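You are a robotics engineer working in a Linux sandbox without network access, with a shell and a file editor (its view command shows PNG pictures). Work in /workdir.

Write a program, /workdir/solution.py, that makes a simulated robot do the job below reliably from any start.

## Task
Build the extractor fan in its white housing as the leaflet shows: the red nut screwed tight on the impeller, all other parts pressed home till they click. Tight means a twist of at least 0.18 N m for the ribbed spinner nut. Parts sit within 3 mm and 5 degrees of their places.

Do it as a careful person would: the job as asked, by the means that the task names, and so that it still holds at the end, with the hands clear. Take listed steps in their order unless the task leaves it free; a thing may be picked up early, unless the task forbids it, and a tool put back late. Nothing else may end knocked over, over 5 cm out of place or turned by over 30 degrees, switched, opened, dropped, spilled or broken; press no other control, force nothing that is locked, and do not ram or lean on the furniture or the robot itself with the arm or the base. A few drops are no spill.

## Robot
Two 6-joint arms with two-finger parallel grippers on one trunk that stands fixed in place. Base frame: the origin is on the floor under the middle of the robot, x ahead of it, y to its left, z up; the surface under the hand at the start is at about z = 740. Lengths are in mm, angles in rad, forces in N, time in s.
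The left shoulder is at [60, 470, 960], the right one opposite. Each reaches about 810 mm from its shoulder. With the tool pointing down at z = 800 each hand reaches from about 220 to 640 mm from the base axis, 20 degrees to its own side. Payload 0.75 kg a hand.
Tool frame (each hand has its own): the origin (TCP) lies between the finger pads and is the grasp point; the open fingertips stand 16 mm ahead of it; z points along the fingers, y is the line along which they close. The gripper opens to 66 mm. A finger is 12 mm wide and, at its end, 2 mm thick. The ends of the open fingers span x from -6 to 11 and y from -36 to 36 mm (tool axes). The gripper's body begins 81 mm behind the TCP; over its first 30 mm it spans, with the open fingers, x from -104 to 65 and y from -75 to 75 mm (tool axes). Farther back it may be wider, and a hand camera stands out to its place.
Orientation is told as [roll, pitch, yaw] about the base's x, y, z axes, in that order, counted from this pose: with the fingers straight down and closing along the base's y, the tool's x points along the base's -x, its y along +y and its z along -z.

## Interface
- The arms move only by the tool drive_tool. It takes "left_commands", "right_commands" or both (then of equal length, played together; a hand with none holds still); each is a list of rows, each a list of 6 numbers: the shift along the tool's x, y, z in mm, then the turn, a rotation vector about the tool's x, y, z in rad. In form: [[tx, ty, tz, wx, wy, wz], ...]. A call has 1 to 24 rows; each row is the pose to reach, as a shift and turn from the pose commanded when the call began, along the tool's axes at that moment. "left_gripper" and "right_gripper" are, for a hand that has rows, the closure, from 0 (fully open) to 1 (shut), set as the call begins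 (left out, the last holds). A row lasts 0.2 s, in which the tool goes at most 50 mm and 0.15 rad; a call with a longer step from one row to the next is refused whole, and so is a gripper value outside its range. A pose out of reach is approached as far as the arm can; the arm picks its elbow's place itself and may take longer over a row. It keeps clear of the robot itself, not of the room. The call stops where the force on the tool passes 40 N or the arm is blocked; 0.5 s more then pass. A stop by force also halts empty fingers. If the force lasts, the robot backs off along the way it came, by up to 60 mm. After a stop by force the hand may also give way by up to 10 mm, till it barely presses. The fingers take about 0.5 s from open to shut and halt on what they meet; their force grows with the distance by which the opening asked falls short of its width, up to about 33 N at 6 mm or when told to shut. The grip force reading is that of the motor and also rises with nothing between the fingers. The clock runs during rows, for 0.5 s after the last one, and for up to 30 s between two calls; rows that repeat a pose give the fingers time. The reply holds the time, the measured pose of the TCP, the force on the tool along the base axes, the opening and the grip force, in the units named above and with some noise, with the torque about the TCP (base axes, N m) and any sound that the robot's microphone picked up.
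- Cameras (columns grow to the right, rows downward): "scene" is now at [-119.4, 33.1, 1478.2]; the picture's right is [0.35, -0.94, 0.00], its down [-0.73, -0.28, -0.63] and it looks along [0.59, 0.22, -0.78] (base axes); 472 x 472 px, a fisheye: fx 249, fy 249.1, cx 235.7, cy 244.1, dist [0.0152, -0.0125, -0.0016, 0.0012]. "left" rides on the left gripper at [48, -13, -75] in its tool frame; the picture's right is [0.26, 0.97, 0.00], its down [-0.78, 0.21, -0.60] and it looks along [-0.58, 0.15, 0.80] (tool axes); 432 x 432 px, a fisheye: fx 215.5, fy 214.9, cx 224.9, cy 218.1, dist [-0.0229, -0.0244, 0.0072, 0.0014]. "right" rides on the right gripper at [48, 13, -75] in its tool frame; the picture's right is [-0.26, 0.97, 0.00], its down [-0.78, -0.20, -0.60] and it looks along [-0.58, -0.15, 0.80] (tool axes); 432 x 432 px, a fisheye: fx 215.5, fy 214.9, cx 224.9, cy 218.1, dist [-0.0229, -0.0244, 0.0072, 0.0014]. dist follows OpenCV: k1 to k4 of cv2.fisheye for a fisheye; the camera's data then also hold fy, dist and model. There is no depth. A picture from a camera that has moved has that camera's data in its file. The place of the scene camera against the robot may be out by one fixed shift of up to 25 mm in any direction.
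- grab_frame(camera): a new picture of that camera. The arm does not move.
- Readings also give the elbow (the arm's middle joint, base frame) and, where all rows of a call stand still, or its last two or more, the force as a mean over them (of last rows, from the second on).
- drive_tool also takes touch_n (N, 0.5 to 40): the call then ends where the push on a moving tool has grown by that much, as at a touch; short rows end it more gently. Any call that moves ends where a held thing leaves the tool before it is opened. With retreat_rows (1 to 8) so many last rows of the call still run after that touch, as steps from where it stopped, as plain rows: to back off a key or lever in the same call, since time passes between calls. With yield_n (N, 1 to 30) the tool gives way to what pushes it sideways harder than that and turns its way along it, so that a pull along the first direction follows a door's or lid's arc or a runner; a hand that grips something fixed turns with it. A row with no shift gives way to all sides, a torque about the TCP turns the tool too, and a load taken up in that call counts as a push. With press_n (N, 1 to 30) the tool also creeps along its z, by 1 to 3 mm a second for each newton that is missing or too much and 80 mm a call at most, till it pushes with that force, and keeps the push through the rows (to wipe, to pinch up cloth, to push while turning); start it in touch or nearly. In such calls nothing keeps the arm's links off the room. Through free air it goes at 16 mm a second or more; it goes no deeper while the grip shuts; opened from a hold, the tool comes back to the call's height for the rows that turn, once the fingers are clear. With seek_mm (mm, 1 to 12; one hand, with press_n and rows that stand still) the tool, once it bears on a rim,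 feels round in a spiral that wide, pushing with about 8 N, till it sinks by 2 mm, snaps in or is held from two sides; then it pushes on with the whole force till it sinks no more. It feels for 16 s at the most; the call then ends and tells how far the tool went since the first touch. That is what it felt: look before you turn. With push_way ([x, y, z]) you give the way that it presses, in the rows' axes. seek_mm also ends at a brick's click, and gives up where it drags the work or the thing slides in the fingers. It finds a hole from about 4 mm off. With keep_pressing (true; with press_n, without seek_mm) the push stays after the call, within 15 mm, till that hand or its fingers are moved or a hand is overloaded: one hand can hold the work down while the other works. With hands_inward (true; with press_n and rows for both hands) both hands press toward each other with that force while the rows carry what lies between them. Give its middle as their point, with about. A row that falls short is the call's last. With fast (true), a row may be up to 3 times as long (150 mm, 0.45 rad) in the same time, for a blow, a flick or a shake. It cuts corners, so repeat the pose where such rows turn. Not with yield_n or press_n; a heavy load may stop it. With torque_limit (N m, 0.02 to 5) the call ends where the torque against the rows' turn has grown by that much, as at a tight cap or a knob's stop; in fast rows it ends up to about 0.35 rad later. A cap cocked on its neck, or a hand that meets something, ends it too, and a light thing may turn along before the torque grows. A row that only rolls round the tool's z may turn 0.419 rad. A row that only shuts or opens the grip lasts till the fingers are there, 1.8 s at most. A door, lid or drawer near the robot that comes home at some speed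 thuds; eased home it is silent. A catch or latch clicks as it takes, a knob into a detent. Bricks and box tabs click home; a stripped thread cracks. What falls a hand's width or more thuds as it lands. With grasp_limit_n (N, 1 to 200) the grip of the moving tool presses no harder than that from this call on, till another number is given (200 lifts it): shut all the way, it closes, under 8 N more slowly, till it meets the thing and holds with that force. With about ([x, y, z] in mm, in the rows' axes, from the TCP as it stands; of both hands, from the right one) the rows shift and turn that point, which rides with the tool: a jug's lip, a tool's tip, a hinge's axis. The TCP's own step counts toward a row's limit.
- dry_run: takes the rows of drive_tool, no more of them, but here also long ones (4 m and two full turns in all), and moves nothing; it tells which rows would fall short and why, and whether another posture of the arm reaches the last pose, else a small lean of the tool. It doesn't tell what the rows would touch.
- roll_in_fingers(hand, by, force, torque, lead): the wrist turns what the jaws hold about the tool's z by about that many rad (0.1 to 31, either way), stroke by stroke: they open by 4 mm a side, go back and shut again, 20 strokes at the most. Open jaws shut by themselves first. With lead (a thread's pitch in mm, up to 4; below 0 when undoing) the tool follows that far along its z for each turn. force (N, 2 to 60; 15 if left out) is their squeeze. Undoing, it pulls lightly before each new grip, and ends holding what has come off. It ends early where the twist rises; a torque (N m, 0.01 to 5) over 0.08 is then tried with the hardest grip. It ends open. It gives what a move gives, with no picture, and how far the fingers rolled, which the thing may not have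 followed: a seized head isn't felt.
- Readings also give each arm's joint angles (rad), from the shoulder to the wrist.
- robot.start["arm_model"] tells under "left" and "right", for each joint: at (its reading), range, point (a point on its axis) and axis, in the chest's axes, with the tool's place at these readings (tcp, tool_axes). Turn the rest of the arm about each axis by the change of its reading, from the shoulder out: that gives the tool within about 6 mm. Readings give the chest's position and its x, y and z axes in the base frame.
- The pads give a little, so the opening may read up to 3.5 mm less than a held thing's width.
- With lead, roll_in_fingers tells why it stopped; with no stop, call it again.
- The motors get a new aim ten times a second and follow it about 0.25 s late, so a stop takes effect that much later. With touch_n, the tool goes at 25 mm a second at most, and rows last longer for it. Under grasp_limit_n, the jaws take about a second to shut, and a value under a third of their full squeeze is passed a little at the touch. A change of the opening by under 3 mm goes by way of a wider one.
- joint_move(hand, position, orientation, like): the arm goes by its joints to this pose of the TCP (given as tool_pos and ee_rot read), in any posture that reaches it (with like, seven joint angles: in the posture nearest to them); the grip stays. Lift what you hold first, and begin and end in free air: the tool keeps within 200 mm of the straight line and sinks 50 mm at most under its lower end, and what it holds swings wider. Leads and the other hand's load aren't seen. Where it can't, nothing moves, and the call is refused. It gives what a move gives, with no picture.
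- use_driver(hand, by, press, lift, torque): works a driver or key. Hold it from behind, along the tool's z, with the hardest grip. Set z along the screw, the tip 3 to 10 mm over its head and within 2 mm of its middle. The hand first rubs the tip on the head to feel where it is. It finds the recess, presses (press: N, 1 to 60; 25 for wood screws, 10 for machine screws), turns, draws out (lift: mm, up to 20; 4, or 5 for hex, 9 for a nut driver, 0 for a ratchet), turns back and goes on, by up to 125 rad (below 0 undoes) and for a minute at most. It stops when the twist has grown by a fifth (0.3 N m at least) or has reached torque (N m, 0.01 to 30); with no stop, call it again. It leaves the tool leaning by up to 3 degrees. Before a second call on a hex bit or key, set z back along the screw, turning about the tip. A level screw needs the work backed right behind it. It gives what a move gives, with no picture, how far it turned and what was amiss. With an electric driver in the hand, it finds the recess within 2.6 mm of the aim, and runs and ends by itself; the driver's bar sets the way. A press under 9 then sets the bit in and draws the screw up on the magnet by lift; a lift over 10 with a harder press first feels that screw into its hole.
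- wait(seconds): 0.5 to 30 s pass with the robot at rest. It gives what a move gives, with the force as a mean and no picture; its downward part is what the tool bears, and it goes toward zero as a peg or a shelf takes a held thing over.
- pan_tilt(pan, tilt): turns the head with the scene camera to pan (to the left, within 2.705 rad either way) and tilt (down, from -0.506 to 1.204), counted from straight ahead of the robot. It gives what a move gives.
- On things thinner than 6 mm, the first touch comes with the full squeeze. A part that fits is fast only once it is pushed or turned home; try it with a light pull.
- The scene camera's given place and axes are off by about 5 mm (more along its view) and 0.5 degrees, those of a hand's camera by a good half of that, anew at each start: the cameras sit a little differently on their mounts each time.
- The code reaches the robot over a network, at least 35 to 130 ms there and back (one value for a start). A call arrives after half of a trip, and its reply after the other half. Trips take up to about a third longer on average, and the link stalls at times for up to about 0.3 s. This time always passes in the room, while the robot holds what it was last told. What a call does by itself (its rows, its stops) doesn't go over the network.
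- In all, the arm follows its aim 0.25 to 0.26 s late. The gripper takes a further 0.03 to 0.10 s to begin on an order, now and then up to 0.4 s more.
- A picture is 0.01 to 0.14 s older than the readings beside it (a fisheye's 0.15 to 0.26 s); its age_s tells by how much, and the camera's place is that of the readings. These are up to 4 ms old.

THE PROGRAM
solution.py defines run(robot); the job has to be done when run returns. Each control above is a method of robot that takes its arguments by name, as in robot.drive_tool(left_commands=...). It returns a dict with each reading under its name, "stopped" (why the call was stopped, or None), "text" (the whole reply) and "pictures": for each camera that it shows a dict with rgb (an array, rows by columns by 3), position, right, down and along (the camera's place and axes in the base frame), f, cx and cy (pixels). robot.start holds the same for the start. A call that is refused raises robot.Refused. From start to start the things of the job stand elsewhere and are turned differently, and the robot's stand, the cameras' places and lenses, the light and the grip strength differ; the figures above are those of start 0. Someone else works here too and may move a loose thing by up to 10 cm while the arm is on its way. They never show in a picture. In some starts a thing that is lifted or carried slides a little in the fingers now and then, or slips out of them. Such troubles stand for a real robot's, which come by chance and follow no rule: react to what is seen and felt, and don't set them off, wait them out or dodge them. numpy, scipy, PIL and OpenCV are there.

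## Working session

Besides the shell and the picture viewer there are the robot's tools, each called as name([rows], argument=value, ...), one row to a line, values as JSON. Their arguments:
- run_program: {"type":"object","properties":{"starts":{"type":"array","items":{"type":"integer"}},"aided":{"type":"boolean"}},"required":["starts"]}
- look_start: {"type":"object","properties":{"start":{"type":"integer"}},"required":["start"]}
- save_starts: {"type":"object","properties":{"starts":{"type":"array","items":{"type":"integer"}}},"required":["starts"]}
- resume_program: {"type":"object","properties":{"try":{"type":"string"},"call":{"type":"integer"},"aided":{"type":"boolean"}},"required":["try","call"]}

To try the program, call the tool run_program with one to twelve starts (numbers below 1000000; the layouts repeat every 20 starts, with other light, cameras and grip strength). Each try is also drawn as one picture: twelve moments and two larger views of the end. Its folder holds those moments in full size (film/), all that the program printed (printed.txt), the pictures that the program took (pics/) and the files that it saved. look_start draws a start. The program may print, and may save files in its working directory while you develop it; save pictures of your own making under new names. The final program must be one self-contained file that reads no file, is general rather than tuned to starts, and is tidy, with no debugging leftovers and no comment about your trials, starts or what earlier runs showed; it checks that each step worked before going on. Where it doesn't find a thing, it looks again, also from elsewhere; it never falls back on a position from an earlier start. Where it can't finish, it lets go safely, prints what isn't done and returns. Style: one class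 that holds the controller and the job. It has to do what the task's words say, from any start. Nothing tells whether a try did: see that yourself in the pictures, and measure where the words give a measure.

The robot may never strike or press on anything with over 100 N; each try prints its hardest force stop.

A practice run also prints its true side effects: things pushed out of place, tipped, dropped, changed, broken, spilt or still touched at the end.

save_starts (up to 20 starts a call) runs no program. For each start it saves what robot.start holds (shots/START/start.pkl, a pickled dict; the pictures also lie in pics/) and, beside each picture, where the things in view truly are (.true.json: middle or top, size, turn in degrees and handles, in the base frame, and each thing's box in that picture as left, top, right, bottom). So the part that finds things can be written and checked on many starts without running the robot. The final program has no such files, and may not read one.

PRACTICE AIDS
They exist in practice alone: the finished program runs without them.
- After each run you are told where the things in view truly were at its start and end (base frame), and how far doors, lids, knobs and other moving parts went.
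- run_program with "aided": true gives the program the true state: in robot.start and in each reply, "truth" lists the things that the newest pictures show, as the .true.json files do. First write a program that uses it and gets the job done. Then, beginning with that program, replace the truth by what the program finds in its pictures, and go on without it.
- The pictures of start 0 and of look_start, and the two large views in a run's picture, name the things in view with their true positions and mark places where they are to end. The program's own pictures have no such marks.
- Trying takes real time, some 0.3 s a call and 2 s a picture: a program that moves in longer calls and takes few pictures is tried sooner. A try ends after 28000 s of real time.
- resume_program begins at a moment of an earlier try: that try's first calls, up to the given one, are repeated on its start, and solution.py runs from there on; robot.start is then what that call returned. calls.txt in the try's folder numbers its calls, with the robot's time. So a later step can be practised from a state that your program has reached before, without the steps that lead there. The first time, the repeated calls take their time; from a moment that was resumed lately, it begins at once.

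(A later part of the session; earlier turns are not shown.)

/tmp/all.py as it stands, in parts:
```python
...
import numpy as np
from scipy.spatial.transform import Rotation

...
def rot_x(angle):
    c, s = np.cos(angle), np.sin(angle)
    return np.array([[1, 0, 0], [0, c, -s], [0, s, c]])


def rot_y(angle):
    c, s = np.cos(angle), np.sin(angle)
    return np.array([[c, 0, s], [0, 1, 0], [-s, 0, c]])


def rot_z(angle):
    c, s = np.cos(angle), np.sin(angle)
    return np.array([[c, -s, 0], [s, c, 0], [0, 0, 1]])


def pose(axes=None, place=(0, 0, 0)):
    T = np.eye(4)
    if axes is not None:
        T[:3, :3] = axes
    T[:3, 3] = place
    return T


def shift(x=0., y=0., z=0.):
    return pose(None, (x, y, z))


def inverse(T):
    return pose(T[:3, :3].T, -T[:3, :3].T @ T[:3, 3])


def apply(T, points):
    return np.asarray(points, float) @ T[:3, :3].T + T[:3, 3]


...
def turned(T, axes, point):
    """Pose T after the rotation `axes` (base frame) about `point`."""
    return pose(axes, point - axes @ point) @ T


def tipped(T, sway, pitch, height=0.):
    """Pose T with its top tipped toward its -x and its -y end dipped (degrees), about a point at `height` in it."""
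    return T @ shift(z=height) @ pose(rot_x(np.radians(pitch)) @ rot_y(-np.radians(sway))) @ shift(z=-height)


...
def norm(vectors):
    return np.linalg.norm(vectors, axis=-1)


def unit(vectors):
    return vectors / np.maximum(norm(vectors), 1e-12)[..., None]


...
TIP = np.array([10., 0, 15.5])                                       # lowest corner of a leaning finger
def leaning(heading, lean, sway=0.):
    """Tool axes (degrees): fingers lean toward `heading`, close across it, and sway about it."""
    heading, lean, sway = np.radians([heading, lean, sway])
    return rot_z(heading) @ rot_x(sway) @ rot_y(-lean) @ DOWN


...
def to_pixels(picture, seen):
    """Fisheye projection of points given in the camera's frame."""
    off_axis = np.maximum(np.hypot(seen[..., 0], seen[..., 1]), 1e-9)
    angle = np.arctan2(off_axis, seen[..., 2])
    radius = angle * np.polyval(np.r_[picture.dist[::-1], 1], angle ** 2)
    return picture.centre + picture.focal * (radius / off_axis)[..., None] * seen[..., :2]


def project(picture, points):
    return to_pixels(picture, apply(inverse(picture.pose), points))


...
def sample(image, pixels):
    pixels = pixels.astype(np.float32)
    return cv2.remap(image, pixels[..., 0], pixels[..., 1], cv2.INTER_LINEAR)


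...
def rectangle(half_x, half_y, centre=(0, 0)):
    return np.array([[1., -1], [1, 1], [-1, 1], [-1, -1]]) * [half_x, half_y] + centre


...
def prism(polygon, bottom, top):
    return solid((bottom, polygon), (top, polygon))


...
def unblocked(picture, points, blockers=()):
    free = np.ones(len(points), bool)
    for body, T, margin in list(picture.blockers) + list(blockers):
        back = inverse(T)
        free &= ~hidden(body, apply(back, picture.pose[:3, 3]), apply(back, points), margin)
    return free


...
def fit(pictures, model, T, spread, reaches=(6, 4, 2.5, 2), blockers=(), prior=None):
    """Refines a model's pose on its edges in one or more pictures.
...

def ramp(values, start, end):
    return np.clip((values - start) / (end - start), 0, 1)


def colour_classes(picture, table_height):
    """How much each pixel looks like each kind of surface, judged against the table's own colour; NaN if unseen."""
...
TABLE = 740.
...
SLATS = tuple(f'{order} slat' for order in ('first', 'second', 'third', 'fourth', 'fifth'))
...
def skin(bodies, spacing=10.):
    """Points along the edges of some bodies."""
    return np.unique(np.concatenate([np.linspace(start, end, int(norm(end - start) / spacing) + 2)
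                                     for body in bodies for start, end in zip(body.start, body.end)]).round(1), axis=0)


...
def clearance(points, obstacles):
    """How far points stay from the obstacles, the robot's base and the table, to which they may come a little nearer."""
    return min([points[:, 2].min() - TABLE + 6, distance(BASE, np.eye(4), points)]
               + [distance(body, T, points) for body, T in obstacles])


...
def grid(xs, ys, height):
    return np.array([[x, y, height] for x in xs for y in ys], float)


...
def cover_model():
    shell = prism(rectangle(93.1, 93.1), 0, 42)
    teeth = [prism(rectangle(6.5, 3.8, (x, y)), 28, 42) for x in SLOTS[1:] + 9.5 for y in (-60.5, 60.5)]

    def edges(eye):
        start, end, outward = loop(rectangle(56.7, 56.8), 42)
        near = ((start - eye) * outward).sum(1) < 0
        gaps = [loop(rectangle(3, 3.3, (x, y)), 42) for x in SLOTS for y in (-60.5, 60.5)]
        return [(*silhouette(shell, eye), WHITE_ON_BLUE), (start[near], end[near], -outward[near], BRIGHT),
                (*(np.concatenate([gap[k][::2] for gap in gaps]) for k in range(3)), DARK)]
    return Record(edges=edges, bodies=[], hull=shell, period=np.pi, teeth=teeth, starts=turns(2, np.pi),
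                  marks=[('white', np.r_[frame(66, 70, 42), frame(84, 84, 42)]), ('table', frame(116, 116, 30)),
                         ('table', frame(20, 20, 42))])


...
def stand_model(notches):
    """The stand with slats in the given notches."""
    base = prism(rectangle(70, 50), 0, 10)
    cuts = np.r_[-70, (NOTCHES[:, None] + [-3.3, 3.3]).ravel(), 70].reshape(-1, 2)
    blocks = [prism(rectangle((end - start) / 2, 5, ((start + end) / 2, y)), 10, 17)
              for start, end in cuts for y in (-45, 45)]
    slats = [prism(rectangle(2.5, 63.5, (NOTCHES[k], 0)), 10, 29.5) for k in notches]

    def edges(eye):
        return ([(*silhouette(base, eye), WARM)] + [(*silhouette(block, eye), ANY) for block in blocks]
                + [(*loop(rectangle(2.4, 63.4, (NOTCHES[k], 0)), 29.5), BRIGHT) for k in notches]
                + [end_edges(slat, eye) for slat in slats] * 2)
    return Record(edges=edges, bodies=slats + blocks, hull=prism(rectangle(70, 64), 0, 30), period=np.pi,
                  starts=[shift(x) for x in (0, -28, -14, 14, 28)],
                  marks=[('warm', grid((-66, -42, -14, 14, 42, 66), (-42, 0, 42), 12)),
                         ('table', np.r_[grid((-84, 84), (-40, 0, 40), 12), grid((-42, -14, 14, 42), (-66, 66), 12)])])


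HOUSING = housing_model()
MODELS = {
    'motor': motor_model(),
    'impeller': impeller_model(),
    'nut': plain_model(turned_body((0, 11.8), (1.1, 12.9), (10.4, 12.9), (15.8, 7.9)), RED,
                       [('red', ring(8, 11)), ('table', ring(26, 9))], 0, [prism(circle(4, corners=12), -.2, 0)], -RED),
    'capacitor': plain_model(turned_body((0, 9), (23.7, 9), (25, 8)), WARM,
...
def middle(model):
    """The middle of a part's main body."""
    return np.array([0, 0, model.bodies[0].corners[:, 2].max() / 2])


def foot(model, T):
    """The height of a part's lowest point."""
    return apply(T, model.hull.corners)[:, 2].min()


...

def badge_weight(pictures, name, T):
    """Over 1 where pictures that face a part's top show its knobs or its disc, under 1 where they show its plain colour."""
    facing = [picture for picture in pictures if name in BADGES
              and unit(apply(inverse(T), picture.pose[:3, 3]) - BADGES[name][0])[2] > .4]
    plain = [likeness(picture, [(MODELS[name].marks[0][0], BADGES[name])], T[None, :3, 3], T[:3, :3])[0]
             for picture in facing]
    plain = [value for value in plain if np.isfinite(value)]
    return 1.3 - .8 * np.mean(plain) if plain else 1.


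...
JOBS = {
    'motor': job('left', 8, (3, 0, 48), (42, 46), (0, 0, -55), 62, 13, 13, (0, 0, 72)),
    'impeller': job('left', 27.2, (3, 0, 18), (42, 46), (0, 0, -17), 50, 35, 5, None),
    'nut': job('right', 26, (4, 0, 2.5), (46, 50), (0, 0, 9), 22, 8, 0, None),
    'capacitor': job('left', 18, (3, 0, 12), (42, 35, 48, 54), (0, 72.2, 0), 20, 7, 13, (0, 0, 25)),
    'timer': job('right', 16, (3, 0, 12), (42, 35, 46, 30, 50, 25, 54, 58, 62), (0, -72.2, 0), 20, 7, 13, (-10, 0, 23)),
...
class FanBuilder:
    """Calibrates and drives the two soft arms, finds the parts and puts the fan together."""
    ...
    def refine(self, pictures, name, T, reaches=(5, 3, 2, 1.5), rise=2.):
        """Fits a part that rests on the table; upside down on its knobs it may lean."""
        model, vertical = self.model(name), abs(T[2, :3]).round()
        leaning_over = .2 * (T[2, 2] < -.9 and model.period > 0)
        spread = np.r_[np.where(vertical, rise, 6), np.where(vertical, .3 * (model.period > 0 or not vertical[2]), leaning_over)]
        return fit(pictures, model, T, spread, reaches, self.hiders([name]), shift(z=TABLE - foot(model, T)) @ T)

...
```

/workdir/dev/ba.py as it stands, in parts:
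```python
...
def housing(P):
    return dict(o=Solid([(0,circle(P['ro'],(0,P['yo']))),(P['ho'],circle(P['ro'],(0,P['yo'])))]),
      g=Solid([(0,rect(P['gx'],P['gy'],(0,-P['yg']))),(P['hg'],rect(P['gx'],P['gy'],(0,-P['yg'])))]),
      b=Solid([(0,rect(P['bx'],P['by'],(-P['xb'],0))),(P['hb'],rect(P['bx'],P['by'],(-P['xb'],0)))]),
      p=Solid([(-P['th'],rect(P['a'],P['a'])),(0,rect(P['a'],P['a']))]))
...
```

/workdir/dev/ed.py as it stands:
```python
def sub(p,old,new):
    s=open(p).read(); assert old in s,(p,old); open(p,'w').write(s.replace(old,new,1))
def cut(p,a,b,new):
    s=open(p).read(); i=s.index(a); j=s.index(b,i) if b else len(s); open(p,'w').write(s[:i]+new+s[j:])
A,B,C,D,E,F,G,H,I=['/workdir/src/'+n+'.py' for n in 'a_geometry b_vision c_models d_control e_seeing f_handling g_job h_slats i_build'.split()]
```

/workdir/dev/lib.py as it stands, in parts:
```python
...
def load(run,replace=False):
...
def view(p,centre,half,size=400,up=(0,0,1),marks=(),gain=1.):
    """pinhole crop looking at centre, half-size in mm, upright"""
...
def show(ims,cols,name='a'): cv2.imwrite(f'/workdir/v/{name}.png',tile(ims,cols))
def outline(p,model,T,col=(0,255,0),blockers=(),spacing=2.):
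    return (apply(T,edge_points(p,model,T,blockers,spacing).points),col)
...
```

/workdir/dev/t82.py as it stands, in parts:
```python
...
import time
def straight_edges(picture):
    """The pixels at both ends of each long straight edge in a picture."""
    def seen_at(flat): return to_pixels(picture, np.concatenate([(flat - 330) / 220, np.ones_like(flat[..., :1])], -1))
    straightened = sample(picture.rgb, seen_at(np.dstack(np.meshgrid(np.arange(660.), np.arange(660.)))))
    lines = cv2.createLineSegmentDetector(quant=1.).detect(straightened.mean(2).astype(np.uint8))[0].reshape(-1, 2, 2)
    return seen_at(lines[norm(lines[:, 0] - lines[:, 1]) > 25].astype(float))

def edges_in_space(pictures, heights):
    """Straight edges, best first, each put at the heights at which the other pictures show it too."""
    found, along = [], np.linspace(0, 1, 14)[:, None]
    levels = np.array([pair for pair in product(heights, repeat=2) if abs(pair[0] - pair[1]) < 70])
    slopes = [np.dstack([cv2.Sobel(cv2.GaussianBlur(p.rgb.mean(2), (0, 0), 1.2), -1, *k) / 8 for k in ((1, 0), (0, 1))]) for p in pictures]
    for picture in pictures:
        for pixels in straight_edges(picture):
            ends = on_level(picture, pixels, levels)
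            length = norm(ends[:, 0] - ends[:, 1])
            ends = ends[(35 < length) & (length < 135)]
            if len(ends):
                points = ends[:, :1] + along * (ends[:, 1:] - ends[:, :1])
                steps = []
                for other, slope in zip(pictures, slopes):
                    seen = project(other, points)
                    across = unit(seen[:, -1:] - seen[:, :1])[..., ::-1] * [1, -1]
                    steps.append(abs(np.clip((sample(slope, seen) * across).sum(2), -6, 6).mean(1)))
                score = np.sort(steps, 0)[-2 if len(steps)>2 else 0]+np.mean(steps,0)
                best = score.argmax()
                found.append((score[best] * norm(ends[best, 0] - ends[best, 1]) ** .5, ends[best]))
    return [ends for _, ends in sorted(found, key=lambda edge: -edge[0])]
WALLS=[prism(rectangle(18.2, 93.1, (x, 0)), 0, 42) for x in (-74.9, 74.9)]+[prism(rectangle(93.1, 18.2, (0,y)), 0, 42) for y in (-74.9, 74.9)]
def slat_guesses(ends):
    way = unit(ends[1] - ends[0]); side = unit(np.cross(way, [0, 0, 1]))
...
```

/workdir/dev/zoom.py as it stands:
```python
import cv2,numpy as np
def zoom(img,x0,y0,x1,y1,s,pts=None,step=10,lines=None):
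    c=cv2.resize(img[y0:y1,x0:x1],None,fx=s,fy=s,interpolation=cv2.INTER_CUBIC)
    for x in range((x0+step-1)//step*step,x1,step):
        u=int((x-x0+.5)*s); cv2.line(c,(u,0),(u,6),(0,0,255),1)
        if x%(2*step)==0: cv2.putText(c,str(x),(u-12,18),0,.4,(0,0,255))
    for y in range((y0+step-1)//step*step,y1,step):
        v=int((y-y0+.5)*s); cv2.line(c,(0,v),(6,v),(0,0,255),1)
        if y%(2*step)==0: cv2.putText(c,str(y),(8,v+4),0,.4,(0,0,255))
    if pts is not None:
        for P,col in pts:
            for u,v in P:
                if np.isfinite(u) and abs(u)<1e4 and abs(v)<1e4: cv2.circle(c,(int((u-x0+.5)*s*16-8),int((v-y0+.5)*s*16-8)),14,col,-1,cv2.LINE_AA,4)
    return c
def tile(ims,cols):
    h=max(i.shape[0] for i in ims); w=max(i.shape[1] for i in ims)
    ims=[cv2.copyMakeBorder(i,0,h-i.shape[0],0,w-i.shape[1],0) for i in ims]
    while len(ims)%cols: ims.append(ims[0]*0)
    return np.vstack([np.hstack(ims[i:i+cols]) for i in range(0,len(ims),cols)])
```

```bash
cd /workdir && cp -r src bak/src_074 && cd dev && cat > x.py <<'E'
from ed import *
# vision
sub(B,'''def ramp(values, start, end):''','''def straight_edges(picture):
    """The pixels at both ends of each long straight edge in a picture."""
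    def curved(flat):
        return to_pixels(picture, np.concatenate([(flat - 330) / 220, np.ones_like(flat[..., :1])], -1))
    straightened = sample(picture.rgb, curved(np.dstack(np.meshgrid(np.arange(660.), np.arange(660.)))))
    lines = cv2.createLineSegmentDetector(quant=1.).detect(straightened.mean(2).astype(np.uint8))[0]
    lines = np.zeros((0, 2, 2)) if lines is None else lines.reshape(-1, 2, 2).astype(float)
    return curved(lines[norm(lines[:, 0] - lines[:, 1]) > 25])


def edges_in_space(pictures, heights, shortest, longest):
    """The ends of straight edges, clearest first, each put at the heights at which the other pictures show it too."""
    levels, found = np.array([pair for pair in product(heights, repeat=2) if np.ptp(pair) < longest / 2]), []
    blurs = [cv2.GaussianBlur(picture.rgb.mean(2), (0, 0), 1.2) for picture in pictures]
    slopes = [np.dstack([cv2.Sobel(blur, -1, 1, 0), cv2.Sobel(blur, -1, 0, 1)]) / 8 for blur in blurs]
    for ends in (on_level(picture, pixels, levels) for picture in pictures for pixels in straight_edges(picture)):
        length = norm(ends[:, 0] - ends[:, 1])
        fitting, contrast = np.flatnonzero((shortest < length) & (length < longest)), []
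        if len(fitting):
            for picture, slope in zip(pictures, slopes):
                line = project(picture, np.linspace(ends[fitting, 0], ends[fitting, 1], 14, axis=1))
                across = unit(line[:, -1:] - line[:, :1])[..., ::-1] * [1, -1]
                contrast.append(abs(np.clip((sample(slope, line) * across).sum(2), -6, 6).mean(1)))
            score = np.median(contrast, 0) + np.mean(contrast, 0)
            best = fitting[score.argmax()]
            found.append((score.max() * length[best] ** .5, ends[best]))
    return [ends for _, ends in sorted(found, key=lambda edge: -edge[0])]


def ramp(values, start, end):''')
sub(C,'''    teeth = [prism(rectangle(6.5''','''    walls = [prism(rectangle(*halves), 0, 42) for way in (-74.9, 74.9)
             for halves in ((18.2, 93.1, (way, 0)), (93.1, 18.2, (0, way)))]
    teeth = [prism(rectangle(6.5''')
sub(C,"hull=shell, period=np.pi, teeth=teeth,","hull=shell, pieces=walls, teeth=teeth, period=np.pi,")
sub(C,"hull=prism(rectangle(70, 64), 0, 30), period=np.pi,\n                  starts=","hull=prism(rectangle(70, 64), 0, 30),\n                  pieces=[base] + slats + blocks, period=np.pi, starts=")
sub(C,'''def badge_weight(''','''def about_slat(axes):
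    """A turn of a slat about its middle."""
    return turned(np.eye(4), axes, np.array([0, 0, 10.]))


SLAT_TURNS = [about_slat(axes) for axes in (np.eye(3), rot_z(np.pi), rot_x(np.pi), rot_y(np.pi))]


def slat_grip(lean, along, flat=False):
    """A slat's pose in fingers that hold it `along` mm left of its middle, by its faces or, `flat`, by its edges."""
    axes = leaning(-90, lean)
    return inverse(pose(axes, [0, along, 10 - flat] - axes @ TIP)) @ about_slat(rot_y(flat * np.pi / 2))


def slats_along(ends):
    """The poses of a slat, on edge or flat, that has this piece of a long edge."""
    way = unit(ends[1] - ends[0])
    side, spare = unit(np.cross(way, [0, 0, 1])), max(63.5 - norm(ends[1] - ends[0]) / 2, 0)
    edge = pose(np.c_[side, way, np.cross(side, way)], ends.mean(0))
    poses = [edge @ pose(rot_y(roll)) @ shift(y=y) for roll in np.arange(4) * np.pi / 2
             for y in ((-spare, spare) if spare > 4 else (0,))]
    return [T if T[2, 2] > -.5 else T @ SLAT_TURNS[3] for T in poses]


def stray_slat(pictures, near, things, likely):
    """The best fit of a slat that lies anyhow on or among the `things`, at `likely` poses or any others `near` a place.

    It has to be pale, to end where a slat ends, and to rest on something without sinking into it.
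    """
    model, hiders, fits = MODELS[SLATS[0]], [(body, T, 0.) for body, T in things], []
    known = KDTree(np.concatenate([apply(T, skin([body], 3.)) for body, T in things]))
    edges = [ends for ends in edges_in_space(pictures, np.arange(TABLE - 2, TABLE + 140, 2.5), 35, 135)
             if norm((ends.mean(0) - near)[:2]) < 220 and np.mean(known.query(np.linspace(*ends, 9))[0] < 4) < .7]
    for guess in likely + [T for ends in edges[:30] for T in slats_along(ends) if foot(model, T) > TABLE - 8]:
        found = fit(pictures, model, guess, np.array([4, 5, 4, .1, .03, .1]), (5, 3, 2, 1.5), hiders)
        core = apply(found.pose, grid((0,), np.arange(-55, 56, 11), 10))
        if found.share > .45 and clearance(core, things) > -1 and clearance(apply(found.pose, skin([model.hull])), things) < 12:
            pale = np.concatenate([sample(picture.classes['grey'], project(picture, core)[None])[0][unblocked(picture, core, hiders)]
                                   for picture in pictures])
            beyond = max(fit(pictures, model, found.pose @ shift(y=y), np.zeros(6), (1.5,), hiders).count for y in (-50, 50))
            found.score = found.share * (found.count - beyond / 2) * np.nansum(pale) / max(np.isfinite(pale).sum(), 1)
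            found.b = beyond / found.count
            fits.append(found)
    return fits


def badge_weight(''')
sub(A,"from scipy.spatial.transform","from scipy.spatial import KDTree\nfrom scipy.spatial.transform")
E
python3 x.py; cat > t83.py <<'E'
exec(open('/workdir/dev/lib.py').read())
def cases(): return pickle.load(open('/tmp/c74.pkl','rb'))
SL=MODELS[SLATS[0]]
def find(state,pics):
    b=FanBuilder.__new__(FanBuilder); b.__dict__.update(state); p=pics[0]
    b.stock=p.stock; b.places=dict(p.places); centre=p.at[:3,3]
    for n in SLATS:
        if n not in b.seated: b.places.pop(n,None)
    b.places['stand']=b.refine(pics,'stand',b.places['stand']).pose
    things=[(body,T) for n,T in b.places.items() for body in getattr(b.model(n),'pieces',[b.model(n).hull])]+[(HOUSING.hull,b.housing)]
    for x in pics: x.classes=colour_classes(x,TABLE)
    seat=b.housing@shift(*JOBS[SLATS[4-len(b.stock)]].seat)
    likely=[shift(y=(l-r)/8,z=(l+r)/2)@tipped(seat,0,(l-r)/2.1) for l,r in product((2,14),repeat=2)]
    return [],stray_slat(pics,centre,things,likely)
if __name__=='__main__':
    C=cases(); out=[]
    for k in range(int(sys.argv[1]),len(C),2):
        n,st,pics,T=C[k]; out.append((k,*find(st,pics)))
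    pickle.dump(out,open('/tmp/r%s.pkl'%sys.argv[1],'wb'))
E
cat > t84.py <<'E'
exec(open('/workdir/dev/t83.py').read().split("if __name__")[0])
C=cases(); ims=[]
for k,E,R in sorted(pickle.load(open('/tmp/r0.pkl','rb'))+pickle.load(open('/tmp/r1.pkl','rb')),key=lambda x:x[0]):
    n,st,pics,T=C[k]; out=[]; seen=[]
    R=sorted(R,key=lambda f:-f.score)
    for f in R:
        c=apply(f.pose,[0,0,10])
        if any(norm(c-s)<15 for s in seen): continue
        seen.append(c); t=min(T,key=lambda t:norm(c-t['centre']))
        out.append('%3.0f %.2f/%d b%.2f err%.0f t%.0f/%d'%(f.score,f.share,f.count,f.b,norm(c-t['centre']),np.degrees(np.arccos(min(abs(f.pose[2,2]),1))),t['tilt']))
    print(k,n[-3:],' | '.join(out[:3]))
    if str(k) in sys.argv[1:]:
        for x in pics: ims.append(view(x,np.r_[pics[0].at[:2,3],810],120,250,marks=[outline(x,SL,f.pose) for f in R[:1]]))
if ims: show(ims[:18],6)
E
time (python3 t83.py 0 2>/tmp/err & python3 t83.py 1 2>/dev/null; wait); tail -3 /tmp/err; python3 t84.py 0 6 13 17 19 22
```

```text
0 108  22 0.78/36 b0.47 err129 t26/0 |  21 0.56/63 b0.79 err78 t90/43 |  20 0.46/72 b0.74 err15 t0/0
1 108 100 0.71/211 b0.66 err4 t90/90 |  36 0.50/115 b0.68 err23 t89/0 |  30 0.45/128 b0.78 err21 t1/90
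2 108 145 0.75/253 b0.48 err5 t89/90 |   0 0.55/30 b0.70 err114 t14/36
3 108 134 0.71/244 b0.46 err5 t89/90 |  69 0.71/214 b0.66 err10 t9/0 |   0 0.49/153 b0.78 err20 t1/90
4 109  86 0.75/212 b0.57 err7 t7/4 |  40 0.48/151 b0.66 err17 t2/0 |  15 0.45/128 b1.11 err23 t5/4
5 109  73 0.72/155 b0.68 err8 t2/12 |  64 0.69/206 b0.69 err8 t10/13 |  38 0.55/129 b0.75 err12 t1/12
6 109  83 0.74/189 b0.81 err6 t0/0 |  26 0.46/131 b1.10 err30 t89/0 |   1 0.57/26 b1.69 err146 t28/0
7 109 133 0.71/244 b0.45 err7 t89/90 |  92 0.74/179 b0.60 err7 t1/0 |  62 0.69/176 b0.85 err9 t13/12
8 110 133 0.73/240 b0.47 err2 t88/90 |  18 0.45/67 b0.79 err189 t56/90 |  17 0.46/126 b1.29 err39 t88/90
9 110  90 0.74/228 b0.60 err2 t2/0 |  74 0.71/152 b0.62 err5 t88/90 |  25 0.54/166 b1.02 err30 t2/0
10 110 125 0.84/259 b0.58 err1 t1/0 |  86 0.72/221 b0.59 err1 t2/0 |  44 0.58/121 b0.66 err14 t89/90
11 110 125 0.78/245 b0.51 err1 t2/0 | 124 0.68/239 b0.48 err3 t89/90 | 123 0.81/250 b0.58 err2 t2/0
12 110 158 0.81/270 b0.55 err3 t90/90 | 132 0.73/240 b0.49 err2 t89/90 |  58 0.71/136 b0.51 err3 t89/90
13 111  90 0.75/178 b0.66 err6 t5/6 |  28 0.46/99 b0.72 err20 t89/6 |  27 0.51/123 b1.11 err20 t6/6
14 111  88 0.58/198 b0.48 err4 t90/90 |  24 0.58/119 b1.09 err41 t3/0 |   8 0.47/40 b0.93 err18 t2/6
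15 111  89 0.61/193 b0.49 err5 t90/90 |  56 0.65/128 b0.65 err5 t6/6 |  34 0.46/94 b0.30 err107 t9/180
16 111  73 0.61/167 b0.56 err6 t90/90 |  57 0.71/157 b0.76 err5 t2/180 |  51 0.68/161 b0.65 err2 t0/180
17 112  85 0.83/151 b0.64 err5 t6/6 |  26 0.50/84 b0.75 err200 t4/6 |  24 0.63/57 b0.68 err127 t31/6
18 112 106 0.69/212 b0.56 err3 t89/104 |  47 0.56/127 b0.69 err185 t2/104 |  41 0.71/103 b0.88 err13 t2/6
19 112  99 0.81/201 b0.79 err3 t6/6 |  47 0.51/161 b0.80 err35 t4/6 |  26 0.47/100 b0.89 err27 t9/6
20 112  97 0.80/198 b0.78 err4 t0/0 |  87 0.76/186 b0.76 err4 t5/6 |  59 0.60/183 b0.89 err27 t0/0
21 112 110 0.68/230 b0.60 err3 t90/91 |  80 0.62/185 b0.60 err4 t89/90 |  33 0.50/93 b0.56 err166 t90/90
22 113  88 0.84/181 b0.83 err3 t0/0 |  35 0.46/156 b0.88 err66 t90/0 |  26 0.48/85 b0.73 err119 t25/0
23 113 119 0.76/221 b0.58 err4 t88/90 |  60 0.78/124 b0.76 err4 t0/0 |  37 0.54/106 b0.68 err18 t90/0
24 113  87 0.82/202 b0.60 err5 t2/0 |  66 0.67/151 b0.70 err4 t89/90 |  38 0.49/160 b0.64 err18 t3/0
25 113 124 0.75/234 b0.58 err3 t89/90 |  68 0.70/212 b0.64 err4 t1/0 |  45 0.58/126 b0.76 err94 t2/90
real	2m58.725s
user	5m49.227s
sys	0m1.660s
```

View /workdir/v/a.png

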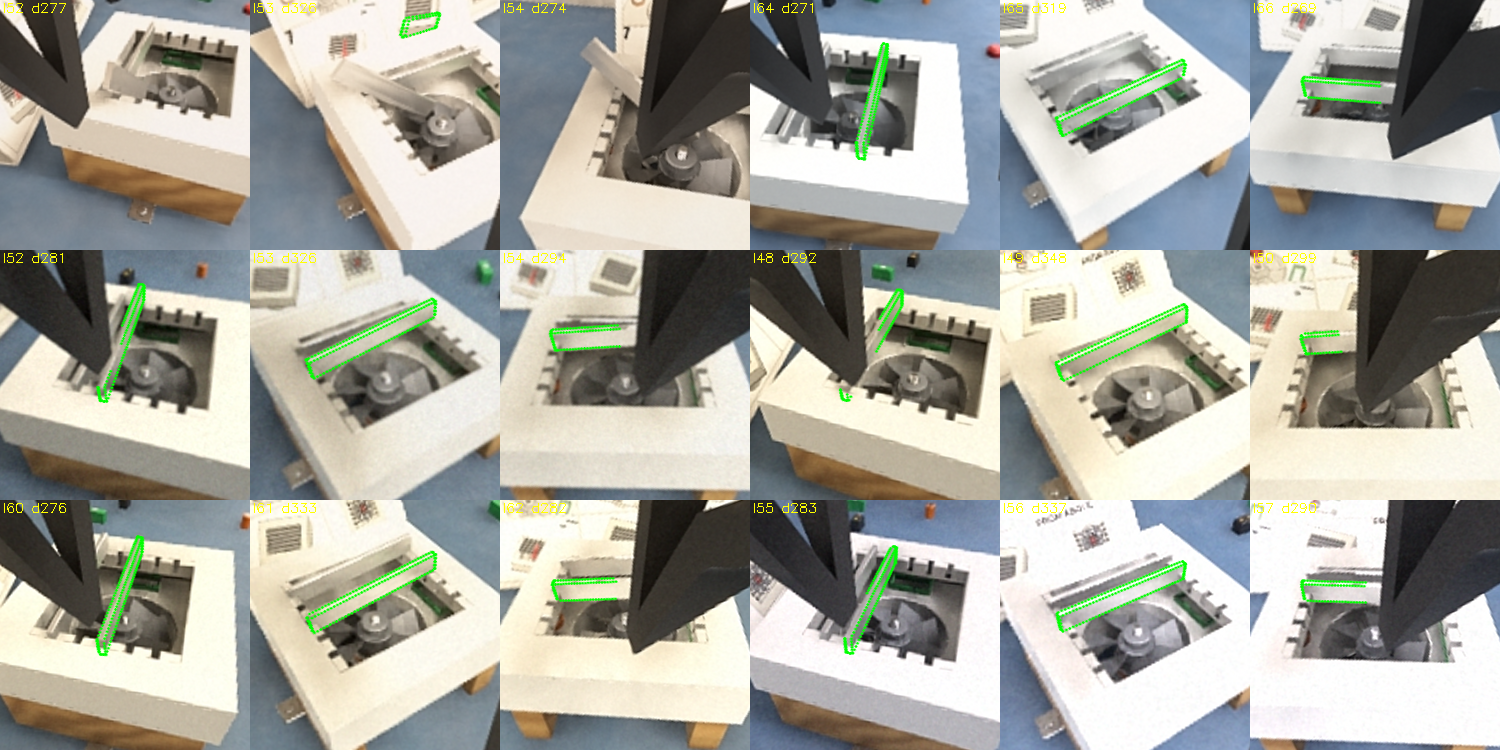

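```bash
cd /workdir; ls; wc -l src/*; cat mk.sh; cat final.py; cat src/a_geometry.py
```

```text
bak
dev
final.py
lg.sh
mk.sh
pics
runs
shots
solution.py
src
st.sh
start0
v
   198 src/a_geometry.py
   306 src/b_vision.py
   298 src/c_models.py
   251 src/d_control.py
   224 src/e_seeing.py
   353 src/f_handling.py
   138 src/g_job.py
   140 src/h_slats.py
    66 src/i_build.py
  1974 total
#!/bin/bash
# mk.sh experiment [run checkpoint]
cd /workdir; cat src/[a-y]_*.py dev/hooks.py dev/$1.py > solution.py
if [ -n "$2" ]; then f=$(ls -d runs/$2* | head -1)/ck_$3.pkl; echo "_RESUME='$(base64 -w0 $f)'" >> solution.py; python3 -c "import pickle;print('$f call',pickle.load(open('$f','rb'))[0])"; else echo "_RESUME=None" >> solution.py; fi
python3 -c "import ast;ast.parse(open('solution.py').read())"
import ast,glob
s=''.join(open(f).read() for f in sorted(glob.glob('/workdir/src/[a-y]_*.py')))
lines=s.split('\n'); drop=set()
for n in ast.walk(ast.parse(s)):
    if isinstance(n,ast.Expr) and isinstance(n.value,ast.Call) and getattr(n.value.func,'attr','')=='note':
        drop|=set(range(n.lineno-1,n.end_lineno))
s='\n'.join(l for i,l in enumerate(lines) if i not in drop).rstrip('\n')+'\n\n\ndef run(robot):\n    FanBuilder(robot).build()\n'
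s=s.replace('\n\nclass Setback','\n\n\n# ---------------------------------------------------------------- the controller and the job\n\n\nclass Setback') if '# ---------------------------------------------------------------- the controller' not in s else s
s=s.replace('except self.robot.Refused as reason:\n            return self.send','except self.robot.Refused:\n            return self.send')
ast.parse(s); assert 'note(' not in s and '_nut(self' not in s.replace('_nut(self, hand','')
open('/workdir/solution.py','w').write(s); print(len(s.split('\n')),'lines')
"""Builds the extractor fan: motor, impeller, nut, three modules, cover, five slats.

Lengths are in mm, angles in rad unless a name says degrees; poses are 4 x 4 matrices in the base frame.
"""
import re
from contextlib import suppress
from functools import lru_cache
from itertools import product
from types import SimpleNamespace as Record

import cv2
import numpy as np
from scipy.spatial import KDTree
from scipy.spatial.transform import Rotation

# ---------------------------------------------------------------- geometry


def rotation(vector):
    return cv2.Rodrigues(np.asarray(vector, float))[0]


def rot_x(angle):
    c, s = np.cos(angle), np.sin(angle)
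    return np.array([[1, 0, 0], [0, c, -s], [0, s, c]])


def rot_y(angle):
    c, s = np.cos(angle), np.sin(angle)
    return np.array([[c, 0, s], [0, 1, 0], [-s, 0, c]])


def rot_z(angle):
    c, s = np.cos(angle), np.sin(angle)
    return np.array([[c, -s, 0], [s, c, 0], [0, 0, 1]])


def pose(axes=None, place=(0, 0, 0)):
    T = np.eye(4)
    if axes is not None:
        T[:3, :3] = axes
    T[:3, 3] = place
    return T


def shift(x=0., y=0., z=0.):
    return pose(None, (x, y, z))


def inverse(T):
    return pose(T[:3, :3].T, -T[:3, :3].T @ T[:3, 3])


def apply(T, points):
    return np.asarray(points, float) @ T[:3, :3].T + T[:3, 3]


def from_twist(twist):
    return pose(rotation(twist[3:]), twist[:3])


def to_twist(T):
    return np.r_[T[:3, 3], Rotation.from_matrix(T[:3, :3]).as_rotvec()]


def turned(T, axes, point):
    """Pose T after the rotation `axes` (base frame) about `point`."""
    return pose(axes, point - axes @ point) @ T


def tipped(T, sway, pitch, height=0.):
    """Pose T with its top tipped toward its -x and its -y end dipped (degrees), about a point at `height` in it."""
    return T @ shift(z=height) @ pose(rot_x(np.radians(pitch)) @ rot_y(-np.radians(sway))) @ shift(z=-height)


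def between(A, B, part):
    turn = to_twist(inverse(A) @ B)[3:]
    return pose(A[:3, :3] @ rotation(turn * part), A[:3, 3] + (B[:3, 3] - A[:3, 3]) * part)


def yaw_of(T):
    return np.arctan2(T[1, 0] - T[0, 1], T[0, 0] + T[1, 1])


def upright(T):
    return T[2, 2] > .95


def wrap(angle, period=2 * np.pi):
    return (angle + period / 2) % period - period / 2


def steps(start, end, longest):
    return np.linspace(start, end, int(abs(end - start) / longest) + 2)[1:]


def norm(vectors):
    return np.linalg.norm(vectors, axis=-1)


def unit(vectors):
    return vectors / np.maximum(norm(vectors), 1e-12)[..., None]


# ---------------------------------------------------------------- the arms

HANDS = ('left', 'right')
OTHER = {'left': 'right', 'right': 'left'}
SIDE = {'left': 1, 'right': -1}
SHOULDER = {'left': np.array([60., 470, 960]), 'right': np.array([60., -470, 960])}
UPPER_ARM, FOREARM, HAND = np.array([59.55, 0, 300]), 300., 199.74
LOWEST = np.array([-3., -1.8, .25, -3., -1.8, -3.])
HIGHEST = np.array([3., 1.2217, 3.05, 3., 2.19, 3.])
STIFFNESS = np.array([43., 265, 227, 78, 37, 10.4])                  # N m per rad
SAG = np.radians([0, .03, 0, -.2, .1, 0])                            # unread yield per N m of weight
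DOWN = np.diag([-1., 1, -1])
FLANGE = rot_y(np.pi / 2)
MOUNT = {'left': pose(rotation([-.5442, -.4187, 1.2644]), [48.2, -12.8, -74.4]),
         'right': pose(rotation([-.4484, -.5826, 1.7598]), [48.2, 12.6, -75.9])}
OPENING = 66.
TIP = np.array([10., 0, 15.5])                                       # lowest corner of a leaning finger


def leaning(heading, lean, sway=0.):
    """Tool axes (degrees): fingers lean toward `heading`, close across it, and sway about it."""
    heading, lean, sway = np.radians([heading, lean, sway])
    return rot_z(heading) @ rot_x(sway) @ rot_y(-lean) @ DOWN


def chain(hand, q):
    """Tool pose, joint axes and points on them, for waist, shoulder, elbow and three wrist angles."""
    waist = rot_z(q[0])
    upper = waist @ rot_y(q[1])
    fore = upper @ rot_y(q[2] - np.pi / 2)
    rolled = fore @ rot_x(q[3])
    bent = rolled @ rot_y(q[4])
    elbow = SHOULDER[hand] + upper @ UPPER_ARM
    wrist = elbow + FOREARM * fore[:, 0]
    axes = np.array([waist[:, 2], waist[:, 1], waist[:, 1], fore[:, 0], rolled[:, 1], bent[:, 0]])
    points = np.array([SHOULDER[hand]] * 2 + [elbow] + [wrist] * 3)
    return pose(bent @ rot_x(q[5]) @ FLANGE, wrist + HAND * bent[:, 0]), axes, points


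def forward(hand, q):
    return chain(hand, q)[0]


def jacobian(hand, q):
    T, axes, points = chain(hand, q)
    return np.vstack([np.cross(axes, T[:3, 3] - points).T, axes.T])


def solve(hand, T, near=None, spare=1e-6):
    """Joint angles for a tool pose, elbow up, the wrist as `near` has it and `spare` mm or more short of full reach."""
    wrist = T[:3, 3] - HAND * T[:3, 2] - SHOULDER[hand]
    upper = norm(UPPER_ARM)
    span = np.clip(norm(wrist), 20, upper + FOREARM - spare)
    rise = np.arctan2(wrist[2], np.hypot(wrist[0], wrist[1]))
    at_shoulder = np.arccos((upper ** 2 + span ** 2 - FOREARM ** 2) / (2 * upper * span))
    at_wrist = np.arccos((FOREARM ** 2 + span ** 2 - upper ** 2) / (2 * FOREARM * span))
    waist = np.arctan2(wrist[1], wrist[0])
    shoulder = np.arctan2(UPPER_ARM[2], UPPER_ARM[0]) - rise - at_shoulder
    M = (rot_z(waist) @ rot_y(at_wrist - rise)).T @ T[:3, :3] @ FLANGE.T
    q = np.array([waist, shoulder, np.pi / 2 - rise + at_wrist - shoulder,
                  np.arctan2(M[1, 0], -M[2, 0]), np.arccos(np.clip(M[0, 0], -1, 1)), np.arctan2(M[0, 1], M[0, 2])])
    if near is None:
        return q
    options = [near + wrap(option - near) for option in (q, q * [1, 1, 1, 1, -1, 1] + [0, 0, 0, np.pi, 0, np.pi])]
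    return min(options, key=lambda option: norm(option - near))


def weight_torque(hand, q):
    """What the arm's own weight puts on each joint, in N m."""
    T, axes, points = chain(hand, q)
    masses = ((1., points[1] + .65 * (points[2] - points[1]), 2), (.9, points[2] + .55 * (points[3] - points[2]), 3),
              (.85, apply(T, [-15, 0, -110]), 6))
    torque = np.zeros(6)
    for mass, centre, joints in masses:
        torque[:joints] += (np.cross(centre - points, [0, 0, -9.81e-3 * mass]) * axes).sum(1)[:joints]
    return torque


def slack(hand, q):
    """Middle and half width of the band in which friction lets a joint's aim lie off its angle."""
    load = weight_torque(hand, q) / STIFFNESS
    return (-load * [0, .56, .5, .6, 0, 0] - [0, .004, 0, 0, 0, 0],
            abs(load) * [0, .56, 0, 0, 0, 0] + [.003, .002, .006, .004, .006, .002])


def heading_of(tool):
    """The way, in degrees, across which the fingers close."""
    return np.degrees(np.arctan2(-tool[0, 1], tool[1, 1]))


def bearing(hand, place):
    """The way, in degrees, from a shoulder to a place."""
    return np.degrees(np.arctan2(*(place[:3] - SHOULDER[hand])[1::-1]))
```

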